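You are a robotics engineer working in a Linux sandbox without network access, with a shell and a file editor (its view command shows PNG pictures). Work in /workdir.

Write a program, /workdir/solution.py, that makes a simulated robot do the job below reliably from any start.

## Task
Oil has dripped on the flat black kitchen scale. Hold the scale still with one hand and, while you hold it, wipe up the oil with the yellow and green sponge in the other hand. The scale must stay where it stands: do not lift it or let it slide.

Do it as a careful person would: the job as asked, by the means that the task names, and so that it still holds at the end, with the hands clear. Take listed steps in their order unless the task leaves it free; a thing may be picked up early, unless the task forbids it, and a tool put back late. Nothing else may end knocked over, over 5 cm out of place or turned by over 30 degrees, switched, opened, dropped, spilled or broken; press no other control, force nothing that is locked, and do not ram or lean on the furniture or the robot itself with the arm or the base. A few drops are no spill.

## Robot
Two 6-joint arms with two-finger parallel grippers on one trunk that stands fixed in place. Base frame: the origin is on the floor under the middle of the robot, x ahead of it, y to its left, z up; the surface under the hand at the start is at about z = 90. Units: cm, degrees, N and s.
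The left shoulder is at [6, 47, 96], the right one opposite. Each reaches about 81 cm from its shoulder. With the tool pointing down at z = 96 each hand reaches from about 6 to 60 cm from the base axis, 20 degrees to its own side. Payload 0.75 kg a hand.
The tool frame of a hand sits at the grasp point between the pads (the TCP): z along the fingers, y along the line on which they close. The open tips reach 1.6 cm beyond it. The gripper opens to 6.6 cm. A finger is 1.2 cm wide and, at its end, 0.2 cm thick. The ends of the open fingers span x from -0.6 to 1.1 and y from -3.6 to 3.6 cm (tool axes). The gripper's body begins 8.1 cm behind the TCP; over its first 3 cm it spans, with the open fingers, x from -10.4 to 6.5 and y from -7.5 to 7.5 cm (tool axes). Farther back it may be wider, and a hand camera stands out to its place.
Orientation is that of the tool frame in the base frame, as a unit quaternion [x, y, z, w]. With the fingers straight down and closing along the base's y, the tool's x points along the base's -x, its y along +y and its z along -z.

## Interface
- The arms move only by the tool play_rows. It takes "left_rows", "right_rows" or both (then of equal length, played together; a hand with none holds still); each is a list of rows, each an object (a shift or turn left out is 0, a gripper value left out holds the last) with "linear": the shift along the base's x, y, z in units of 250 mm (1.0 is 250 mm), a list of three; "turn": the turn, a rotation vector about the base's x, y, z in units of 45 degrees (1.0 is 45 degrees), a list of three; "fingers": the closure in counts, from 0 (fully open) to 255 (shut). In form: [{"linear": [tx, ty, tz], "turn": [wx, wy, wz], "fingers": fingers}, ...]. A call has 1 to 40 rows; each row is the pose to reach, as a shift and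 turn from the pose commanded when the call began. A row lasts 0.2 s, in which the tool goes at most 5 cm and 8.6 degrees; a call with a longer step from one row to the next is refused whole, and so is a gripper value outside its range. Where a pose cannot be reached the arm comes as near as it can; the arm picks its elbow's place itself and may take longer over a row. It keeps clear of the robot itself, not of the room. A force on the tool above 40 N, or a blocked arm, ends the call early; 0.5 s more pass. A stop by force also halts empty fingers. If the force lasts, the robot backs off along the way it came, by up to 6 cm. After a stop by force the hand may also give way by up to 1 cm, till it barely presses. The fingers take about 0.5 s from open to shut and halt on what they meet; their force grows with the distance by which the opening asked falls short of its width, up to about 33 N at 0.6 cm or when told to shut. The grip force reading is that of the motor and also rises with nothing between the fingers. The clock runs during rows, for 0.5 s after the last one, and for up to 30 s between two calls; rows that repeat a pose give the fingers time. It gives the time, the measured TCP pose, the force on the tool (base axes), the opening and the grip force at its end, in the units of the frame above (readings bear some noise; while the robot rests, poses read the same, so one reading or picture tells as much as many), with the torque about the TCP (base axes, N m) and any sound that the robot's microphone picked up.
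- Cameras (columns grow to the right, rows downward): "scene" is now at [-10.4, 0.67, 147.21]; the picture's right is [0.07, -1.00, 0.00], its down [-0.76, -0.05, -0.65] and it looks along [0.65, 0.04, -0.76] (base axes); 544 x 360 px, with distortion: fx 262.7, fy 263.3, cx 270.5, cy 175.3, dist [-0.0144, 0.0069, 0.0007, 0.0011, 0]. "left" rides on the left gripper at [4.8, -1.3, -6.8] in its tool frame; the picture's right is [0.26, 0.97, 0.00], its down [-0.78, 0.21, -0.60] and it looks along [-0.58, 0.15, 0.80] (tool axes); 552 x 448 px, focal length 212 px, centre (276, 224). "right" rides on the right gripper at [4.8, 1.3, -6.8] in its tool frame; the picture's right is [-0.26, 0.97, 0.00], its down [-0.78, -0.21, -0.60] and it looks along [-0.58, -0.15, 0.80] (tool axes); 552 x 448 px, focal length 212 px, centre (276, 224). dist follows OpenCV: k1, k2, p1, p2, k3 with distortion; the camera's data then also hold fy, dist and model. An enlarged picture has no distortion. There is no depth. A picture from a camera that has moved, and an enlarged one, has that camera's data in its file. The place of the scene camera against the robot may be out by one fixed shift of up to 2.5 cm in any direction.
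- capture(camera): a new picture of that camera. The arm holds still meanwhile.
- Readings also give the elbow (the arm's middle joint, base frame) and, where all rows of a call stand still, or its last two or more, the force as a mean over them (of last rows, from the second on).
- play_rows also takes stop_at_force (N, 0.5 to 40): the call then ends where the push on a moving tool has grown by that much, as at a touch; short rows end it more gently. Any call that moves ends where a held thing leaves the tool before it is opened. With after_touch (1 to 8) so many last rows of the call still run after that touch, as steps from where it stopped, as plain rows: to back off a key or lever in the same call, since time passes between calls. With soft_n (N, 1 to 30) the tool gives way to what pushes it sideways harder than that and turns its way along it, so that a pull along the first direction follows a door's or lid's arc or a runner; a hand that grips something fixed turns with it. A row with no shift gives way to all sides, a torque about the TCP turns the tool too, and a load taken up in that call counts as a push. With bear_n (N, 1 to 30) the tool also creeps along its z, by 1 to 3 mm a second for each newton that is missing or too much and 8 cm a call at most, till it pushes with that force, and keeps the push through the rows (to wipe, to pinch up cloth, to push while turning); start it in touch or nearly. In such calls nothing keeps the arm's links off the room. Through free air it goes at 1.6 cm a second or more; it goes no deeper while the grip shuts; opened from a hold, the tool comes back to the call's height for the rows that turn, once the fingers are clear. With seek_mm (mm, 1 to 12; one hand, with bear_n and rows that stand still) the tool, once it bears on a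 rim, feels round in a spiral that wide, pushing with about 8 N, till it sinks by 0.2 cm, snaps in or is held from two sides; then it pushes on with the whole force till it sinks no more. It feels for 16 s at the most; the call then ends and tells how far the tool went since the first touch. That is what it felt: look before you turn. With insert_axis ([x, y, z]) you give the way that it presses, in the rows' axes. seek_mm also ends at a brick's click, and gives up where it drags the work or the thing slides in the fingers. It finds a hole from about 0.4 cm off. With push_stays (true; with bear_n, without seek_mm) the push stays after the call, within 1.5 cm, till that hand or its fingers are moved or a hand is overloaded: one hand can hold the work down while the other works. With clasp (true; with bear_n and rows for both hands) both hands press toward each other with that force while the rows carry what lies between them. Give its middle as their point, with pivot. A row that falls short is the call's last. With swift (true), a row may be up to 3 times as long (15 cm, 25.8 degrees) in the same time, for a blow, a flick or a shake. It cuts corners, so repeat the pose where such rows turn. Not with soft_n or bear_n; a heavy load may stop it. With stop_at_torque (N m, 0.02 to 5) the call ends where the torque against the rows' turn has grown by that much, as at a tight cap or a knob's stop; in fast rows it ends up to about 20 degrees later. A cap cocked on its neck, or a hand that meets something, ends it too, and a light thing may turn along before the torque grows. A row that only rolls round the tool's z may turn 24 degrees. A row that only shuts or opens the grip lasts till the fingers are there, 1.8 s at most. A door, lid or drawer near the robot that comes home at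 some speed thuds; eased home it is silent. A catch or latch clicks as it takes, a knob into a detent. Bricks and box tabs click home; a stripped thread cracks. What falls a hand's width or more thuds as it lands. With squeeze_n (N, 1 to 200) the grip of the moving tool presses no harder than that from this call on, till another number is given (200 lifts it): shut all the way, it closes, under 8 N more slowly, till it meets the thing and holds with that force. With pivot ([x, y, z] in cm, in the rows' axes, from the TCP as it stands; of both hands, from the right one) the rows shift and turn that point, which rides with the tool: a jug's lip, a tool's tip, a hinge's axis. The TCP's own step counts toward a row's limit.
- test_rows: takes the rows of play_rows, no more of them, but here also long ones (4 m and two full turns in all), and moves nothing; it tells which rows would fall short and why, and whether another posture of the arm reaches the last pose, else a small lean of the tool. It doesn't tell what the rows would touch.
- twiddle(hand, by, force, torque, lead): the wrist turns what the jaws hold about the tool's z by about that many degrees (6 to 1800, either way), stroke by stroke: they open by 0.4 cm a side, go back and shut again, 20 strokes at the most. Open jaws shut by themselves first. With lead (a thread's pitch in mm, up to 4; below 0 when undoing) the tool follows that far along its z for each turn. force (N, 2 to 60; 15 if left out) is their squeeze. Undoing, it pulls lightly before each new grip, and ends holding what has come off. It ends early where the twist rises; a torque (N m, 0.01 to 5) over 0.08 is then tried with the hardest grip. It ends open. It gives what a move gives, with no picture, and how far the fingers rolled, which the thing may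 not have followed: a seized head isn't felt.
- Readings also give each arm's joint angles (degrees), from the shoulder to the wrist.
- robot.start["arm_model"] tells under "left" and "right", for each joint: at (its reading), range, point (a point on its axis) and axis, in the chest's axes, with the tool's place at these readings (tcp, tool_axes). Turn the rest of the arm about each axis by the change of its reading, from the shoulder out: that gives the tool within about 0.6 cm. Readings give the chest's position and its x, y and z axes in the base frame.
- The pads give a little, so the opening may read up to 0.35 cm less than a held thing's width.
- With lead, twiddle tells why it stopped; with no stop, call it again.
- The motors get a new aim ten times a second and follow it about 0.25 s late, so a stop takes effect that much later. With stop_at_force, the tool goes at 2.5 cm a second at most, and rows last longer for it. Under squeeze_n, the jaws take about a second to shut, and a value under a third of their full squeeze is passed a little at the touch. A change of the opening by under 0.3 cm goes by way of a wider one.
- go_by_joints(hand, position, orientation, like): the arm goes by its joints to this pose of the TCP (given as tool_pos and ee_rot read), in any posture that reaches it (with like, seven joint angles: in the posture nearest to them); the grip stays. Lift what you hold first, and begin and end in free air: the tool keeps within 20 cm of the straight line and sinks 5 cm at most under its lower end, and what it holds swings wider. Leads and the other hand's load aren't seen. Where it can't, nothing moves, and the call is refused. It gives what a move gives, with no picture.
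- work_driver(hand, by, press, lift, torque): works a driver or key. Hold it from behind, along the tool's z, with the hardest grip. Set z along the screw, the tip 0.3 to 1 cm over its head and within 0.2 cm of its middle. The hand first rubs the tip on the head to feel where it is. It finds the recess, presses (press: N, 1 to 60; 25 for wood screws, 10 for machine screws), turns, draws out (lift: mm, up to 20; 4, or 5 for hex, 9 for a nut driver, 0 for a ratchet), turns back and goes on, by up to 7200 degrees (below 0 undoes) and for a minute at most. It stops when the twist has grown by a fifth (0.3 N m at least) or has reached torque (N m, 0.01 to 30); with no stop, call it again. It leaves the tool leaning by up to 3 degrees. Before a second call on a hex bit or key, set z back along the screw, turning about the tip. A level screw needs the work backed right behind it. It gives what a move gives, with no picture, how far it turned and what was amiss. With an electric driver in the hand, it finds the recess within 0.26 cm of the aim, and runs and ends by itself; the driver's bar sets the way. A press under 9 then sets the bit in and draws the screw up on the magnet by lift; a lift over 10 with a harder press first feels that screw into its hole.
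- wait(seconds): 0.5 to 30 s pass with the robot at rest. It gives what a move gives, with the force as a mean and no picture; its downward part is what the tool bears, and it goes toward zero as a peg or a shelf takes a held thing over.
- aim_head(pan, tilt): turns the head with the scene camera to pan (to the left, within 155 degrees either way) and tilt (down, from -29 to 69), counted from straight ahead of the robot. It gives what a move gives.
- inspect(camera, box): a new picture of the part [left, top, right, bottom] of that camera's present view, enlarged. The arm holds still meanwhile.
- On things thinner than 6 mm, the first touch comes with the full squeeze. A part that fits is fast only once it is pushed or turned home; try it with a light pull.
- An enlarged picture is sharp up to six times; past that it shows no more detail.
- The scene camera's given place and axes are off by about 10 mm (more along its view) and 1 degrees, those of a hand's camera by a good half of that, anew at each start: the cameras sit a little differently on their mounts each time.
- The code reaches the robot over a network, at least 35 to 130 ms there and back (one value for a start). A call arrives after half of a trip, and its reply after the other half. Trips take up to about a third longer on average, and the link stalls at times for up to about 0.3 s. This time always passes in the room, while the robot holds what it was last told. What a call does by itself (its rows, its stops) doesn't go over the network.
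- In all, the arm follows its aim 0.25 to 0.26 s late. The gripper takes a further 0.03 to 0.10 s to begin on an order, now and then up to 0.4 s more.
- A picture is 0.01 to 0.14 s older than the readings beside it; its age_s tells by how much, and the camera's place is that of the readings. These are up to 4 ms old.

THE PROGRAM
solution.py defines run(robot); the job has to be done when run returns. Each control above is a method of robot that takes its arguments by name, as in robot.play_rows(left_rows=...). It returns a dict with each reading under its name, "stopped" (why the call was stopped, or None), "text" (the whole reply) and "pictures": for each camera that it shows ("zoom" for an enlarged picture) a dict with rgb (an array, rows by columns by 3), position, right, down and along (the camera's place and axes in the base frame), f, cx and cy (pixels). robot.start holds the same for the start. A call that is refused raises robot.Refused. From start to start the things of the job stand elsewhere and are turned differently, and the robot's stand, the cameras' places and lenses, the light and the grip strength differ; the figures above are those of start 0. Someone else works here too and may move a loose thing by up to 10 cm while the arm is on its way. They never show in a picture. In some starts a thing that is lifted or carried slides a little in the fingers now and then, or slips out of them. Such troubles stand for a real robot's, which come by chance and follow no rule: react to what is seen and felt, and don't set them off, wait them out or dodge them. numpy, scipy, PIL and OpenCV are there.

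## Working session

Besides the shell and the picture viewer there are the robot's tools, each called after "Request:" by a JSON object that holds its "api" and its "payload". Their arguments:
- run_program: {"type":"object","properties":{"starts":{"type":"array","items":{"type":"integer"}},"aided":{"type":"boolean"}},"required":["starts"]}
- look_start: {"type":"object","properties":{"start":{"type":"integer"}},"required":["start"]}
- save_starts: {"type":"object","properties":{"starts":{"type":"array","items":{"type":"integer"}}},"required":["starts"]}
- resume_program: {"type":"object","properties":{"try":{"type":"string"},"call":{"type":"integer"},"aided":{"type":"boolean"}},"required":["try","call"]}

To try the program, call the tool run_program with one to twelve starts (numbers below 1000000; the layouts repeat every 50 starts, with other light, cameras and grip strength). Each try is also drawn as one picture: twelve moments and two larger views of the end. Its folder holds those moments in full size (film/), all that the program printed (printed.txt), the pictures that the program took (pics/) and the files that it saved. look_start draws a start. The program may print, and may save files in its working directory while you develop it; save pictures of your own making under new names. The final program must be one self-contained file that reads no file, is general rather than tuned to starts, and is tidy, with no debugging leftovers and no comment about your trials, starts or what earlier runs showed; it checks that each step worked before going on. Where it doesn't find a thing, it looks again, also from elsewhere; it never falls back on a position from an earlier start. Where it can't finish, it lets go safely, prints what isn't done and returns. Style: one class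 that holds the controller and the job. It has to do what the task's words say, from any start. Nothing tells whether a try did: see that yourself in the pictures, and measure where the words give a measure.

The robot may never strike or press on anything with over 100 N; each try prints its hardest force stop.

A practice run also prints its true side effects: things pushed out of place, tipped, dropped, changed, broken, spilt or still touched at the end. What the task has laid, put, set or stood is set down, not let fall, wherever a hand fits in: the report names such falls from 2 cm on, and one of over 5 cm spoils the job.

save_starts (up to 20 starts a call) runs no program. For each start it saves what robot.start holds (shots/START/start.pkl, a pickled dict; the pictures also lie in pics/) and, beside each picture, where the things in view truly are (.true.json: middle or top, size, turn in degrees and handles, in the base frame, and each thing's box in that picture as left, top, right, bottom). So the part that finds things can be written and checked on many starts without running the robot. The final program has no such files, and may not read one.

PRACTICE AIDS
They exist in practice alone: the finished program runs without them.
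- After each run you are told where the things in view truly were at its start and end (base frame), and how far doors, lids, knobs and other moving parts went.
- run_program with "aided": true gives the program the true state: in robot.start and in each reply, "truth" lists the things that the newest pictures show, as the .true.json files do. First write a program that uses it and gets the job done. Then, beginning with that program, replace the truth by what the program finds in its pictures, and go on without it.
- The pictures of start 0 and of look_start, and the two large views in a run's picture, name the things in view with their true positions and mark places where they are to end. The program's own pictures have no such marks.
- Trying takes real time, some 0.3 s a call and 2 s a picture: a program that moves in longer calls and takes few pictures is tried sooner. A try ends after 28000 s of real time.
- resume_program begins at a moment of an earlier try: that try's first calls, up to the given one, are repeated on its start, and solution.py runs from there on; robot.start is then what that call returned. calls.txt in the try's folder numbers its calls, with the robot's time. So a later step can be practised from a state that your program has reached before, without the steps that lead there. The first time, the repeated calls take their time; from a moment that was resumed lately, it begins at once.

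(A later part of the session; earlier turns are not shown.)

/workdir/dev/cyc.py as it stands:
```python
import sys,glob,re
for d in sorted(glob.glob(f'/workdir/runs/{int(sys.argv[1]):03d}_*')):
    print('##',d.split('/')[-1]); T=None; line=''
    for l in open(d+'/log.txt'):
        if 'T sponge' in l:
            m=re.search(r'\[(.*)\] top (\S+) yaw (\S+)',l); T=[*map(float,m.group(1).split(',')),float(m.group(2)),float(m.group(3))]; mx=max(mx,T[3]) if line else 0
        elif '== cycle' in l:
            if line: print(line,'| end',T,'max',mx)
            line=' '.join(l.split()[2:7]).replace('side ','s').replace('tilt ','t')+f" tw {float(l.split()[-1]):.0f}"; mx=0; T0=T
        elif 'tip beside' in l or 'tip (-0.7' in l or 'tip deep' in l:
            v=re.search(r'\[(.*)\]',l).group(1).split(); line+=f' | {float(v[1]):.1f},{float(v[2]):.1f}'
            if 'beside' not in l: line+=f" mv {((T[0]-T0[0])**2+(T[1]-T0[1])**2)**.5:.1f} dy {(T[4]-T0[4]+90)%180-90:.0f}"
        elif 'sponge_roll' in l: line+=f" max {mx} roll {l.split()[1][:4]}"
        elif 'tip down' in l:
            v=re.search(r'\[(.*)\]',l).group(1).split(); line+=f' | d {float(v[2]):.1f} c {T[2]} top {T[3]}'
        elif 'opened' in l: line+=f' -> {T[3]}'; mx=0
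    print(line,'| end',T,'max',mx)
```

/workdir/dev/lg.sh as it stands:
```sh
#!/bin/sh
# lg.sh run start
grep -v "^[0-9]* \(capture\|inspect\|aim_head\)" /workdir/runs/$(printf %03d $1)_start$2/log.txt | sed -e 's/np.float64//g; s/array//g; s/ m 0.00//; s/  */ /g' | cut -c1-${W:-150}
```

Request:
{"api": "run_program", "payload": {"starts": [23,29,2,7,24,16,11,5], "aided": true}}

```text
start 23: the program ran to its end; ended at 112 s after 88 calls; force stops 0; side effects: none; picture: runs/017_start23/film.png
truly, at the start (base frame, cm): sponge middle [42.4, -19.8, 91.6]; kitchen scale middle [49.1, 10.5, 90.9], turned 60.0 degrees; kitchen scale tare button middle [59.3, 11.0, 91.9], slid to -0.0 (shut 0.0, open 0.2); probe thermometer middle [63.0, -87.1, 90.9], turned -90.0 degrees
truly, at the end (base frame, cm): sponge middle [42.6, -20.7, 91.6]; kitchen scale middle [49.1, 10.5, 90.9], turned 60.0 degrees; saucepan of soap batter middle [73.5, -26.4, 96.3], turned -90.0 degrees; cordless stick blender middle [72.5, -33.5, 108.5], turned -90.0 degrees; kitchen scale tare button middle [59.3, 11.0, 91.9], slid to -0.0 (shut 0.0, open 0.2); splash goggles middle [61.6, 54.1, 91.9], turned -87.0 degrees; jug of lye solution middle [69.0, 35.0, 97.2], turned 110.0 degrees
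truly, parts that move: kitchen scale tare button slides from 0 (shut) to 2 (open) mm: -0 at the start, -0 to -0 on the way, -0 at the end

start 29: the program ran to its end; ended at 114 s after 86 calls; force stops 0; side effects: none; picture: runs/017_start29/film.png
truly, at the start (base frame, cm): sponge middle [27.2, -22.3, 91.6]; kitchen scale middle [41.6, -0.4, 90.9], turned -51.0 degrees; kitchen scale tare button middle [38.5, -10.1, 91.9], slid to -0.0 (shut 0.0, open 0.2); cordless stick blender middle [67.5, -43.5, 108.5], turned -90.0 degrees; saucepan of soap batter middle [68.5, -36.5, 96.3], turned -90.0 degrees; jug of lye solution middle [64.0, 25.0, 97.2], turned 110.0 degrees
truly, at the end (base frame, cm): sponge middle [30.2, -22.7, 91.6]; kitchen scale middle [41.6, -0.4, 90.9], turned -51.0 degrees; kitchen scale tare button middle [38.5, -10.1, 91.9], slid to -0.0 (shut 0.0, open 0.2); splash goggles middle [56.6, 44.1, 91.9], turned -87.0 degrees; jug of lye solution middle [64.0, 25.0, 97.2], turned 110.0 degrees; lid middle [68.0, 49.0, 113.3], turned -70.0 degrees; saucepan of soap batter middle [68.5, -36.5, 96.3], turned -90.0 degrees; bottle of olive oil middle [68.0, 49.0, 101.9], turned -70.0 degrees
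truly, parts that move: kitchen scale tare button slides from 0 (shut) to 2 (open) mm: -0 at the start, -0 to -0 on the way, -0 at the end

start 2: the program ran to its end; ended at 113 s after 92 calls; force stops 0; side effects: none; picture: runs/017_start2/film.png
truly, at the start (base frame, cm): sponge middle [46.9, -18.8, 91.6]; kitchen scale middle [42.0, 3.3, 90.9], turned -40.0 degrees; probe thermometer middle [58.0, -92.1, 90.9], turned -90.0 degrees; jug of lye solution middle [64.0, 30.0, 97.2], turned 110.0 degrees
truly, at the end (base frame, cm): sponge middle [44.1, -19.3, 91.6]; kitchen scale middle [42.0, 3.3, 90.9], turned -40.0 degrees; kitchen scale tare button middle [40.7, -6.8, 91.9], slid to -0.0 (shut 0.0, open 0.2); saucepan of soap batter middle [68.5, -31.5, 96.3], turned -90.0 degrees; cordless stick blender middle [67.5, -38.5, 108.5], turned -90.0 degrees; splash goggles middle [56.6, 49.1, 91.9], turned -87.0 degrees; jug of lye solution middle [64.0, 30.0, 97.2], turned 110.0 degrees; lid middle [68.0, 54.0, 113.3], turned -70.0 degrees
truly, parts that move: kitchen scale tare button slides from 0 (shut) to 2 (open) mm: -0 at the start, -0 to -0 on the way, -0 at the end

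start 7: the program ran to its end; ended at 110 s after 87 calls; force stops 0; side effects: none; picture: runs/017_start7/film.png
truly, at the start (base frame, cm): sponge middle [41.4, -10.7, 91.6]; kitchen scale middle [42.8, 7.0, 90.9], turned 168.0 degrees; kitchen scale tare button middle [39.3, 16.6, 91.9], slid to -0.0 (shut 0.0, open 0.2); jug of lye solution middle [64.0, 30.0, 97.2], turned 110.0 degrees; splash goggles middle [56.6, 49.1, 91.9], turned -87.0 degrees
truly, at the end (base frame, cm): sponge middle [41.6, -10.7, 91.6]; kitchen scale middle [42.8, 7.0, 90.9], turned 168.0 degrees; kitchen scale tare button middle [39.3, 16.6, 91.9], slid to -0.0 (shut 0.0, open 0.2); splash goggles middle [56.6, 49.1, 91.9], turned -87.0 degrees; saucepan of soap batter middle [68.5, -31.4, 96.3], turned -90.0 degrees; jug of lye solution middle [64.0, 30.0, 97.2], turned 110.0 degrees; cordless stick blender middle [67.5, -38.5, 108.5], turned -90.0 degrees; lab beaker middle [80.0, 10.2, 94.7], turned -90.0 degrees
truly, parts that move: kitchen scale tare button slides from 0 (shut) to 2 (open) mm: -0 at the start, -0 to -0 on the way, -0 at the end

start 24: the program ran to its end; ended at 110 s after 89 calls; force stops 0; side effects: none; picture: runs/017_start24/film.png
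truly, at the start (base frame, cm): sponge middle [44.9, -10.0, 91.6]; kitchen scale middle [43.0, 5.0, 90.9], turned -90.0 degrees; kitchen scale tare button middle [34.4, -0.5, 91.9], slid to -0.0 (shut 0.0, open 0.2); cordless stick blender middle [67.5, -38.5, 108.5], turned -90.0 degrees; jug of lye solution middle [64.0, 30.0, 97.2], turned 110.0 degrees; saucepan of soap batter middle [68.5, -31.4, 96.3], turned -90.0 degrees
truly, at the end (base frame, cm): sponge middle [42.0, -10.2, 91.6]; kitchen scale middle [43.0, 5.0, 90.9], turned -90.0 degrees; kitchen scale tare button middle [34.4, -0.5, 91.9], slid to -0.0 (shut 0.0, open 0.2); splash goggles middle [56.6, 49.1, 91.9], turned -87.0 degrees; saucepan of soap batter middle [68.5, -31.4, 96.3], turned -90.0 degrees; jug of lye solution middle [64.0, 30.0, 97.2], turned 110.0 degrees; cordless stick blender middle [67.5, -38.5, 108.5], turned -90.0 degrees; lab beaker middle [80.0, 10.2, 94.7], turned -90.0 degrees
truly, parts that move: kitchen scale tare button slides from 0 (shut) to 2 (open) mm: -0 at the start, -0 to -0 on the way, -0 at the end

start 16: the program ran to its end; ended at 124 s after 91 calls; force stops 0; side effects: none; picture: runs/017_start16/film.png
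truly, at the start (base frame, cm): sponge middle [45.8, -24.6, 91.6]; kitchen scale middle [43.1, -1.0, 90.9], turned -150.0 degrees; kitchen scale tare button middle [34.0, 3.7, 91.9], slid to -0.0 (shut 0.0, open 0.2); cordless stick blender middle [67.5, -43.5, 108.5], turned -90.0 degrees; jug of lye solution middle [64.0, 25.0, 97.2], turned 110.0 degrees; saucepan of soap batter middle [68.5, -36.4, 96.3], turned -90.0 degrees
truly, at the end (base frame, cm): sponge middle [43.7, -23.9, 91.6]; kitchen scale middle [43.1, -1.0, 90.9], turned -150.0 degrees; kitchen scale tare button middle [34.0, 3.7, 91.9], slid to -0.0 (shut 0.0, open 0.2); saucepan of soap batter middle [68.5, -36.4, 96.3], turned -90.0 degrees; splash goggles middle [56.6, 44.1, 91.9], turned -87.0 degrees; cordless stick blender middle [67.5, -43.5, 108.5], turned -90.0 degrees; jug of lye solution middle [64.0, 25.0, 97.2], turned 110.0 degrees; lid middle [68.0, 49.0, 113.3], turned -70.0 degrees; bottle of olive oil middle [68.0, 49.0, 101.9], turned -70.0 degrees
truly, parts that move: kitchen scale tare button slides from 0 (shut) to 2 (open) mm: -0 at the start, -0 to -0 on the way, -0 at the end

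start 11: the program ran to its end; ended at 133 s after 104 calls; force stops 0; side effects: none; picture: runs/017_start11/film.png
truly, at the start (base frame, cm): sponge middle [33.8, -22.9, 91.6]; kitchen scale middle [42.0, 11.1, 90.9], turned -6.0 degrees; kitchen scale tare button middle [46.5, 2.0, 91.9], slid to -0.0 (shut 0.0, open 0.2)
truly, at the end (base frame, cm): sponge middle [35.4, -19.0, 91.6]; kitchen scale middle [42.0, 11.1, 90.9], turned -6.0 degrees; kitchen scale tare button middle [46.5, 2.0, 91.9], slid to -0.0 (shut 0.0, open 0.2); saucepan of soap batter middle [68.5, -26.4, 96.3], turned -90.0 degrees; cordless stick blender middle [67.5, -33.5, 108.5], turned -90.0 degrees; splash goggles middle [56.6, 54.1, 91.9], turned -87.0 degrees; jug of lye solution middle [64.0, 35.0, 97.2], turned 110.0 degrees
truly, parts that move: kitchen scale tare button slides from 0 (shut) to 2 (open) mm: -0 at the start, -0 to -0 on the way, -0 at the end

start 5: the program ran to its end; ended at 124 s after 94 calls; force stops 0; side effects: none; picture: runs/017_start5/film.png
truly, at the start (base frame, cm): sponge middle [44.9, -11.5, 91.6]; kitchen scale middle [41.3, 9.6, 90.9], turned -107.0 degrees; kitchen scale tare button middle [31.5, 6.9, 91.9], slid to -0.0 (shut 0.0, open 0.2); jug of lye solution middle [64.0, 35.0, 97.2], turned 110.0 degrees
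truly, at the end (base frame, cm): sponge middle [40.5, -14.0, 91.6]; kitchen scale middle [41.3, 9.6, 90.9], turned -107.0 degrees; kitchen scale tare button middle [31.5, 6.9, 91.9], slid to -0.0 (shut 0.0, open 0.2); saucepan of soap batter middle [68.5, -26.5, 96.3], turned -90.0 degrees; cordless stick blender middle [67.5, -33.5, 108.5], turned -90.0 degrees; splash goggles middle [56.6, 54.1, 91.9], turned -87.0 degrees; jug of lye solution middle [64.0, 35.0, 97.2], turned 110.0 degrees
truly, parts that move: kitchen scale tare button slides from 0 (shut) to 2 (open) mm: -0 at the start, -0 to -0 on the way, -0 at the end
```

```bash
cd /workdir; python dev/cyc.py 17; for s in 23 29 2 7 24 16 11 5; do grep -A3 opened runs/017_start$s/log.txt | grep fit_sp | head -1;  grep -B2 "tip hover" runs/017_start$s/log.txt | grep fit_sp | head -1; done
```

```text
## 017_start11
0 s1 t49 tw 7 | 0.8,-0.4 | -0.9,-1.0 mv 0.8 dy 4 | -1.1,-2.7 mv 1.4 dy 2 max 94.0 roll 10.6 | d 0.4 c 92.9 top 96.4 -> 96.9 | end [33.7, -22.7, 91.6, 93.2, 50.0] max 96.9
1 s1 t49 tw 7 | -0.8,0.1 | -2.5,-0.3 mv 0.0 dy 0 | -3.4,-1.7 mv 0.1 dy 0 max 93.2 roll -0.8 | d 0.6 c 92.4 top 94.9 -> 93.2 | end [34.7, -20.5, 91.6, 93.2, 48.0] max 0
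2 s1 t49 tw 7 | -1.4,-0.1 | -3.1,-0.4 mv 0.0 dy 0 | -4.0,-1.7 mv 0.2 dy 2 max 93.3 roll -0.3 | d 0.4 c 92.2 top 94.5 -> 93.2 | end [35.4, -19.0, 91.6, 93.2, 45.0] max 0
## 017_start16
0 s-1 t32 tw -86 | 0.8,-0.6 | -0.9,-1.2 mv 0.8 dy -5 | -1.7,-2.3 mv 1.6 dy -10 max 93.3 roll 5.23 | d 0.2 c 94.1 top 98.1 -> 93.2 | end [43.6, -23.2, 91.6, 93.2, -51.0] max 0
1 s-1 t32 tw -86 | 0.8,-0.6 | -0.8,-1.1 mv 0.7 dy -7 | -1.6,-2.4 mv 1.4 dy -11 max 93.4 roll 9.98 | d 0.2 c 94.4 top 98.5 -> 93.2 | end [44.0, -23.1, 91.6, 93.2, 81.0] max 0
2 s-1 t32 tw -86 | 0.8,-0.4 | -0.9,0.0 mv 0.0 dy 0 | -1.6,-2.4 mv 0.0 dy 1 max 93.5 roll 11.1 | d 0.4 c 93.9 top 98.2 -> 93.2 | end [43.7, -23.9, 91.6, 93.2, -71.0] max 0
## 017_start2
0 s-1 t32 tw -41 | 1.0,-0.8 | -0.6,-1.2 mv 0.8 dy -2 | -1.4,-2.3 mv 1.7 dy -2 max 93.2 roll 2.31 | d 0.3 c 93.3 top 96.7 -> 93.2 | end [43.8, -19.4, 91.6, 93.2, -8.0] max 0
1 s-1 t32 tw -41 | 1.1,-0.5 | -0.4,-1.1 mv 0.6 dy -3 | -1.4,-2.3 mv 1.7 dy -5 max 93.2 roll 3.39 | d 0.3 c 93.2 top 96.6 -> 93.2 | end [44.3, -19.5, 91.6, 93.2, -12.0] max 0
2 s-1 t32 tw -41 | 0.9,-0.6 | -0.6,-1.2 mv 0.8 dy -1 | -1.3,-2.4 mv 1.6 dy -3 max 93.2 roll 2.67 | d 0.4 c 93.4 top 96.9 -> 93.2 | end [44.1, -19.3, 91.6, 93.2, -12.0] max 0
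## 017_start23
0 s-1 t50 tw -46 | 0.7,-0.4 | -0.8,-1.0 mv 0.9 dy -1 | -1.7,-2.4 mv 1.9 dy -2 max 93.2 roll 3.61 | d 0.5 c 93.6 top 97.3 -> 93.2 | end [42.3, -20.6, 91.6, 93.2, -13.0] max 0
1 s-1 t50 tw -46 | 0.7,-0.5 | -0.7,-1.1 mv 0.8 dy -2 | -1.5,-2.4 mv 1.7 dy -3 max 93.2 roll 3.61 | d 0.4 c 93.4 top 97.0 -> 93.2 | end [42.5, -20.5, 91.6, 93.2, -14.0] max 0
2 s-1 t50 tw -46 | 0.8,-0.6 | -0.7,-1.2 mv 0.9 dy -2 | -1.4,-2.4 mv 1.7 dy -4 max 93.2 roll 3.60 | d 0.4 c 93.5 top 97.0 -> 93.2 | end [42.6, -20.7, 91.6, 93.2, -15.0] max 0
## 017_start24
0 s1 t35 tw 58 | 0.9,-0.4 | -0.7,-1.1 mv 0.4 dy 3 | -1.6,-2.4 mv 1.3 dy 5 max 93.2 roll -0.8 | d 0.3 c 94.2 top 97.9 -> 93.2 | end [42.1, -9.7, 91.6, 93.2, -75.0] max 0
1 s1 t35 tw 58 | 0.7,-0.5 | -0.7,-1.1 mv 0.4 dy 3 | -1.6,-2.4 mv 1.4 dy 4 max 93.2 roll -0.8 | d 0.4 c 94.2 top 97.8 -> 93.2 | end [42.3, -9.6, 91.6, 93.2, -75.0] max 0
2 s1 t35 tw 58 | 0.7,-0.3 | -0.6,-1.0 mv 0.4 dy 3 | -1.6,-2.3 mv 1.5 dy 4 max 93.2 roll -2.0 | d 0.4 c 94.1 top 97.7 -> 93.2 | end [42.0, -10.2, 91.6, 93.2, -75.0] max 0
## 017_start29
0 s1 t32 tw 28 | 0.8,-0.6 | -0.7,-1.2 mv 0.1 dy -1 | -1.7,-2.3 mv 1.2 dy -1 max 93.2 roll 0.29 | d 0.4 c 93.7 top 97.2 -> 93.2 | end [30.0, -22.7, 91.6, 93.2, 75.0] max 0
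1 s1 t32 tw 28 | 0.9,-0.6 | -0.6,-1.2 mv 0.2 dy 1 | -1.6,-2.4 mv 1.1 dy 0 max 93.3 roll -0.4 | d 0.5 c 93.8 top 97.4 -> 93.2 | end [30.2, -22.5, 91.6, 93.2, 78.0] max 0
2 s1 t32 tw 28 | 1.0,-0.6 | -0.6,-1.3 mv 0.2 dy 1 | -1.4,-2.3 mv 1.1 dy 0 max 93.2 roll 0.14 | d 0.4 c 93.7 top 97.2 -> 93.2 | end [30.2, -22.7, 91.6, 93.2, 78.0] max 0
## 017_start5
0 s-1 t38 tw -100 | 1.0,-0.4 | -0.8,0.5 mv 0.0 dy 0 | -1.5,-2.4 mv 0.1 dy -1 max 93.7 roll 6.38 | d 0.4 c 92.4 top 95.5 -> 93.2 | end [41.0, -13.8, 91.6, 93.2, -62.0] max 0
1 s-1 t38 tw -100 | 0.8,-0.5 | -0.8,-0.7 mv 0.9 dy -4 | -1.6,-2.4 mv 1.4 dy -7 max 93.6 roll 7.08 | d 0.5 c 93.3 top 96.9 -> 93.2 | end [43.1, -12.6, 91.6, 93.2, -67.0] max 0
2 s-1 t38 tw -100 | 0.8,-0.9 | -0.8,0.4 mv 0.0 dy 0 | -1.7,-2.3 mv 0.1 dy 0 max 93.7 roll 5.08 | d 0.4 c 92.5 top 95.8 -> 93.2 | end [40.5, -14.0, 91.6, 93.2, -77.0] max 0
## 017_start7
0 s-1 t32 tw -43 | 0.9,-0.6 | -0.6,-1.1 mv 0.4 dy -2 | -1.4,-2.3 mv 1.3 dy -4 max 93.2 roll 4.23 | d 0.5 c 93.6 top 97.1 -> 93.2 | end [41.7, -10.8, 91.6, 93.2, -3.0] max 0
1 s-1 t32 tw -43 | 1.0,-0.6 | -0.6,-1.2 mv 0.5 dy -1 | -1.2,-2.3 mv 1.2 dy -1 max 93.2 roll 2.99 | d 0.4 c 93.6 top 97.1 -> 93.2 | end [41.4, -10.8, 91.6, 93.2, 1.0] max 0
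2 s-1 t32 tw -43 | 0.8,-0.3 | -0.7,-1.1 mv 0.5 dy -2 | -1.6,-2.3 mv 1.5 dy -5 max 93.2 roll 4.25 | d 0.4 c 93.6 top 97.2 -> 93.2 | end [41.6, -10.7, 91.6, 93.2, -2.0] max 0
    fit_sponge [ 42.17 -20.94  93.44 340.9 ] tip [-2.32 -2.61] sc 0.94 seen 0.88 m 0.00
    fit_sponge [ 42.58 -21.16  93.34 344.41] tip [-3.72 -2.01] sc 0.98 seen 1.00 m 0.00
    fit_sponge [ 29.87 -21.89  93.65  76.11] tip [0.33 1.77] sc 1.00 seen 0.91 m 0.00
    fit_sponge [ 26.38 -21.63  94.08  80.31] tip [-1.17  2.68] sc 0.99 seen 1.00 m 0.00
    fit_sponge [ 43.86 -19.66  93.67 350.19] tip [-0.78 -4.05] sc 1.00 seen 0.83 m 0.00
    fit_sponge [ 47.04 -19.68  93.42 351.33] tip [-1.09 -3.87] sc 1.00 seen 1.00 m 0.00
    fit_sponge [ 41.84 -10.72  93.74  -2.11] tip [ 0.19 -1.27] sc 0.99 seen 0.95 m 0.00
    fit_sponge [ 41.26 -10.79  93.88   3.48] tip [-0.32 -1.41] sc 0.99 seen 0.99 m 0.00
    fit_sponge [ 41.86 -10.    94.18 101.7 ] tip [-4.23 -2.61] sc 1.00 seen 0.84 m 0.00
    fit_sponge [ 45.5  -10.88  94.61  96.05] tip [-4.98 -2.17] sc 0.99 seen 1.00 m 0.00
    fit_sponge [ 44.42 -23.43  93.77 311.47] tip [7.58 2.89] sc 1.00 seen 1.00 m 0.00
    fit_sponge [ 46.9  -23.03  95.59 306.7 ] tip [5.61 7.21] sc 1.00 seen 0.88 m 0.00
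    fit_sponge [ 34.29 -23.8   93.3   46.71] tip [ 1.38 -0.73] sc 0.00 seen 0.00 m 0.00
    fit_sponge [ 34.29 -23.8   93.3   46.71] tip [ 1.38 -0.73] sc 0.99 seen 1.00 m 0.00
    fit_sponge [ 41.18 -13.35  93.19 301.64] tip [0.21 0.37] sc 0.84 seen 0.83 m 0.00
    fit_sponge [ 44.47 -11.24  93.2  307.53] tip [-0.   -1.46] sc 0.98 seen 0.93 m 0.00
```

```bash
cd /workdir; W=135 dev/lg.sh 17 11 | sed -n '/== cycle 0/,/== cycle 2/p' | grep -v "rise" | head -n 84; echo; W=135 dev/lg.sh 17 5 | sed -n '/== cycle 0/,/sponge_roll/p'
```

```text
== cycle 0 side 1 tilt 49 twist 6.831030378555852
10 11.7 move r [ 25.89 -28.37 103.8 ] st 23.6 F [5.3, 5.4, 5.2] gap 6.6 0.1 - 
 fit_sponge [ 33.9 -23.76 93.53 47.14] tip [ 2.35 -2.1 ] sc 1.00 seen 1.00
12 13.6 move r [ 29.51 -26.52 99.89] st 23.8 F [-7.7, -6.5, -2.1] gap 6.6 0.0 - 
 fit_sponge [ 34.13 -23.81 93.34 47.05] tip [ 1.89 -1.65] sc 1.00 seen 1.00
14 15.3 move r [ 32.17 -24.26 97.26] st 24.5 F [-7.5, -6.0, 0.7] gap 6.6 0.0 - 
 fit_sponge [ 34.29 -23.8 93.3 46.71] tip [ 1.38 -0.73] sc 0.99 seen 1.00
 tip hover [-1.05 0.82 1.41] B z 3.63
16 17.1 move r [ 32.52 -23.95 95.72] st 23.3 F [1.3, -0.2, 4.3] gap 6.6 0.1 - 
17 18.5 r [ 32.52 -23.98 95.39] st 23.2 F [-0.6, 0.8, 3.1] gap 6.6 0.2 - 
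 tip beside [-0.5 0.75 -0.44] B z 1.81
18 20.1 r [ 33.3 -24.71 95.11] st 23.2 F [-1.4, 1.6, 0.6] gap 6.6 0.1 - 
 tip (-0.6, -0.3, 18) [-0.51 -0.24 -0.64] B z 1.41
19 22.0 r [ 33.81 -25.48 94.47] st 23.1 F [-5.1, -0.8, 1.0] gap 6.6 0.0 - 
 T sponge [34.5, -23.3, 91.6] top 93.2 yaw 54
 tip (-0.7, -1.0, 11) [-0.72 -0.87 -0.96] B z 0.34
20 23.2 r [ 33.93 -25.41 94.48] st 23.1 F [-3.4, 3.1, 3.9] gap 6.6 0.2 - ["right hand out of reach, approached as far as the arm can: r
 T sponge [34.7, -23.4, 91.7] top 93.3 yaw 53
 tip (-0.9, -1.5, 3) [-0.54 -0.87 -0.87] B z 0.28
21 24.8 r [ 34.07 -25.44 94.1 ] st 22.8 F [-2.5, 5.0, 5.7] gap 6.6 0.0 - 
 T sponge [34.9, -23.4, 91.6] top 93.2 yaw 52
 tip (-1.2, -1.6, 0) [-0.4 -0.93 -1.13] B z -0.21
22 26.1 r [ 34.33 -25.54 92.97] st 22.8 F [-1.7, 4.4, 4.0] gap 6.6 0.1 - 
 T sponge [35.0, -23.4, 91.8] top 93.6 yaw 52
23 27.5 r [ 34.31 -25.57 92.47] st 22.5 F [-1.5, 4.2, 6.0] gap 6.6 0.0 - 
 T sponge [35.1, -23.5, 91.9] top 94.0 yaw 52
 tip deep [-0.42 -1.15 -2.73] B z -1.9
 sponge_roll 10.675130979270136
25 32.6 r [ 34.31 -25.56 92.31] st 22.5 F [0.5, -0.9, 2.3] gap 3.9 7.1 - 
 T sponge [35.1, -23.5, 91.9] top 94.2 yaw 54
 T sponge [34.7, -24.4, 93.5] top 96.8 yaw 55
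 T sponge [35.3, -24.5, 94.7] top 98.0 yaw 56
28 38.2 move r [ 30.49 -23.64 98.62] st 24.5 F [24.7, -7.0, -5.3] gap 2.0 7.3 - ['right hand out of reach, approached as far as the arm
 T sponge [31.3, -22.6, 95.9] top 99.2 yaw 55
29 39.7 move r [ 29.71 -23.58 98.4 ] st 24.2 F [20.4, -4.4, -3.4] gap 2.75 4.4 - ['right hand out of reach, approached as far as the ar
 T sponge [30.6, -22.6, 95.6] top 99.0 yaw 53
30 41.5 move r [ 34.51 -23.99 98.06] st 36.9 F [-10.2, -5.2, -4.6] gap 2.02 6.8 - 
 T sponge [34.4, -24.2, 94.8] top 99.7 yaw 62
31 42.3 move r [ 34.58 -23.99 98.05] st 37.0 F [-9.0, -7.0, -3.4] gap 1.95 7.4 - ['right hand out of reach, approached as far as the ar
 T sponge [34.4, -24.2, 94.8] top 99.7 yaw 61
32 43.7 r [ 34.77 -23.9 96.35] st 36.1 F [-0.1, 1.0, 9.1] gap 1.95 6.9 - 
 T sponge [34.8, -24.0, 93.5] top 98.0 yaw 58
33 45.1 r [ 34.8 -23.89 95.43] st 35.7 F [-1.4, 1.0, 7.6] gap 1.8 6.7 - 
 T sponge [35.2, -23.9, 92.9] top 96.4 yaw 51
 tip down [ 0.05 -0.15 0.39] B z 0.44
34 47.4 r [ 34.79 -23.92 95.43] st 35.8 F [-4.1, -3.7, -2.0] gap 6.6 0.1 - 
 T sponge [36.0, -24.6, 93.3] top 96.9 yaw 51
 opened
 T sponge [36.1, -24.6, 93.3] top 96.9 yaw 51
 fit_sponge [ 34.29 -23.8 93.3 46.71] tip [ 1.38 -0.73] sc 0.00 seen 0.00
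 T sponge [33.7, -22.7, 91.6] top 93.2 yaw 50
== cycle 1 side 1 tilt 49 twist 6.831030378555852
38 50.9 move r [ 34.54 -24.42 99.86] st 36.8 F [10.2, 8.0, 3.5] gap 6.6 0.2 - ['right hand out of reach, approached as far as the arm c
39 51.7 move r [ 34. -25.05 100.26] st 35.5 F [10.8, 6.0, 3.2] gap 6.6 0.0 - ['right hand out of reach, approached as far as the arm ca
40 52.5 move r [ 33.4 -25.56 100.7 ] st 34.2 F [8.2, 6.7, 3.6] gap 6.6 0.1 - ['right hand out of reach, approached as far as the arm ca
 fit_sponge [ 34.57 -22.46 94.05 48.32] tip [ 0.19 -0. ] sc 1.00 seen 0.89
42 53.4 move r [ 33.24 -25.75 100.67] st 33.2 F [9.9, 6.4, 2.8] gap 6.6 0.1 - ['right hand out of reach, approached as far as the arm c
43 54.2 move r [ 33.07 -25.84 100.69] st 32.0 F [9.1, 5.8, 3.6] gap 6.6 0.0 - ['right hand out of reach, approached as far as the arm c
 fit_sponge [ 34.54 -22.61 94.08 48.3 ] tip [-0.1 -0.06] sc 1.00 seen 0.91
45 55.1 move r [ 33.07 -25.55 100.32] st 31.1 F [10.8, 4.8, 2.5] gap 6.6 0.0 - ['right hand out of reach, approached as far as the arm 
46 55.9 move r [ 33.07 -25.54 100.12] st 30.6 F [8.8, 8.2, 3.1] gap 6.6 0.1 - ['right hand out of reach, approached as far as the arm c
 fit_sponge [ 34.51 -22.66 94.06 48.21] tip [-0.22 0.02] sc 1.00 seen 0.92
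 tip hover [-2.94 -0.78 3.96] B z 4.85
48 57.0 move r [ 33.15 -25.52 99.69] st 29.6 F [9.9, 6.6, 3.2] gap 6.6 0.0 - ['right hand out of reach, approached as far as the arm ca
49 58.4 r [ 33.1 -25.56 97.55] st 27.8 F [1.6, -0.6, 6.2] gap 6.6 0.0 - 
50 59.8 r [ 33.04 -25.57 96.27] st 27.0 F [-0.1, 1.6, 7.2] gap 6.6 0.0 - 
 tip beside [-2.88 -0.82 0.05] B z 1.11
51 61.6 r [ 33.68 -26.38 95.85] st 27.1 F [-7.2, -2.6, -0.2] gap 6.6 0.1 - 
 tip (-0.6, -0.3, 18) [-3.07 -1.77 -0.26] B z 0.57
52 63.2 r [ 34.41 -27.04 95.4 ] st 27.5 F [-10.0, -2.3, -2.4] gap 6.6 0.0 - 
 tip (-0.7, -1.0, 11) [-3.07 -2.53 -0.33] B z -0.28
53 64.8 r [ 35.06 -27.52 94.82] st 28.2 F [-7.1, -0.4, 1.7] gap 6.6 0.1 - 
 T sponge [33.7, -22.8, 91.6] top 93.2 yaw 51
 tip (-0.9, -1.5, 3) [-2.99 -3.14 -0.43] B z -1.29
54 66.4 r [ 35.17 -27.68 94.41] st 28.3 F [-8.8, 0.2, -0.1] gap 6.6 0.1 - 
 tip (-1.2, -1.6, 0) [-3.03 -3.27 -0.66] B z -1.86
55 67.8 r [ 35.37 -27.52 93.71] st 28.1 F [0.1, -2.2, 7.7] gap 6.6 0.1 - 
 T sponge [33.8, -22.8, 91.6] top 93.2 yaw 50
56 69.2 r [ 35.46 -27.48 93.32] st 27.9 F [0.6, -1.4, 8.8] gap 6.6 0.0 - 
 T sponge [33.8, -22.7, 91.6] top 93.2 yaw 50
 tip deep [-2.66 -3.35 -1.73] B z -2.95
 sponge_roll -0.8042490317307625
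58 75.3 r [ 35.32 -27.35 93.21] st 27.9 F [-4.5, -0.4, 6.6] gap 1.65 7.1 - 
 T sponge [34.8, -23.4, 91.8] top 94.3 yaw 51

== cycle 0 side -1 tilt 38 twist -99.87820551464972
10 11.1 move r [ 39.13 -7.12 103.6 ] st 56.8 F [-9.9, -25.2, -7.5] gap 6.59 0.1 - 
 fit_sponge [ 44.82 -10.85 93.62 127.65] tip [-0.14 -2.53] sc 1.00 seen 1.00
12 12.8 move r [41.61 -8.56 98.65] st 54.7 F [11.0, 24.2, 2.1] gap 6.59 0.1 - 
13 14.0 move r [ 41.82 -8.93 100.29] st 54.6 F [9.2, 16.7, 0.9] gap 6.59 0.0 - 
 fit_sponge [ 44.69 -11.07 93.46 307.53] tip [-0.16 -2.26] sc 1.00 seen 1.00
15 15.6 move r [ 42.8 -10.74 97.44] st 52.5 F [12.4, 21.6, 0.5] gap 6.59 0.0 - 
 fit_sponge [ 44.47 -11.24 93.2 307.53] tip [-0. -1.46] sc 0.98 seen 0.93
 tip hover [-0.94 0.58 1.6 ] B z 3.78
17 17.3 move r [ 42.74 -11.24 95.62] st 51.4 F [10.9, 17.4, 1.0] gap 6.59 0.1 - 
18 18.6 r [ 42.67 -11.27 95.5 ] st 51.2 F [9.8, 15.2, 1.7] gap 6.59 0.1 - 
 tip beside [-0.61 0.96 -0.39] B z 1.92
19 20.2 r [ 43.42 -10.57 96.47] st 52.5 F [-11.3, -17.8, -3.3] gap 6.59 0.1 - 
 tip (-0.6, -0.3, 18) [-0.69 -0.04 0.6 ] B z 2.86
20 21.8 r [44.23 -9.87 96.06] st 55.2 F [-13.7, -20.3, -3.3] gap 6.59 0.0 - 
 tip (-0.7, -1.0, 11) [-0.77 -0.81 0.51] B z 2.02
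21 23.6 r [44.88 -9.34 95.32] st 57.8 F [-11.7, -17.8, -3.4] gap 6.59 0.1 - 
 tip (-0.9, -1.5, 3) [-0.78 -1.35 0.19] B z 0.78
22 25.1 r [44.99 -9.25 94.87] st 58.6 F [-17.6, -26.8, -4.7] gap 6.59 0.2 - 
 tip (-1.2, -1.6, 0) [-0.8 -1.39 -0.09] B z 0.15
23 26.5 r [45.1 -9.18 93.49] st 58.3 F [5.2, 9.9, 9.7] gap 6.59 0.0 - 
 T sponge [44.9, -11.5, 91.6] top 93.4 yaw -57
24 27.9 r [45.11 -9.24 92.75] st 58.2 F [7.7, 14.3, 14.0] gap 6.59 0.0 - 
 T sponge [44.8, -11.6, 91.6] top 93.7 yaw -57
25 29.2 r [45.16 -9.23 92.56] st 58.1 F [9.9, 16.6, 15.4] gap 6.59 0.1 - 
 tip deep [-0.66 -1.54 -2.39] B z -2.16
 sponge_roll 6.38703929846551
```

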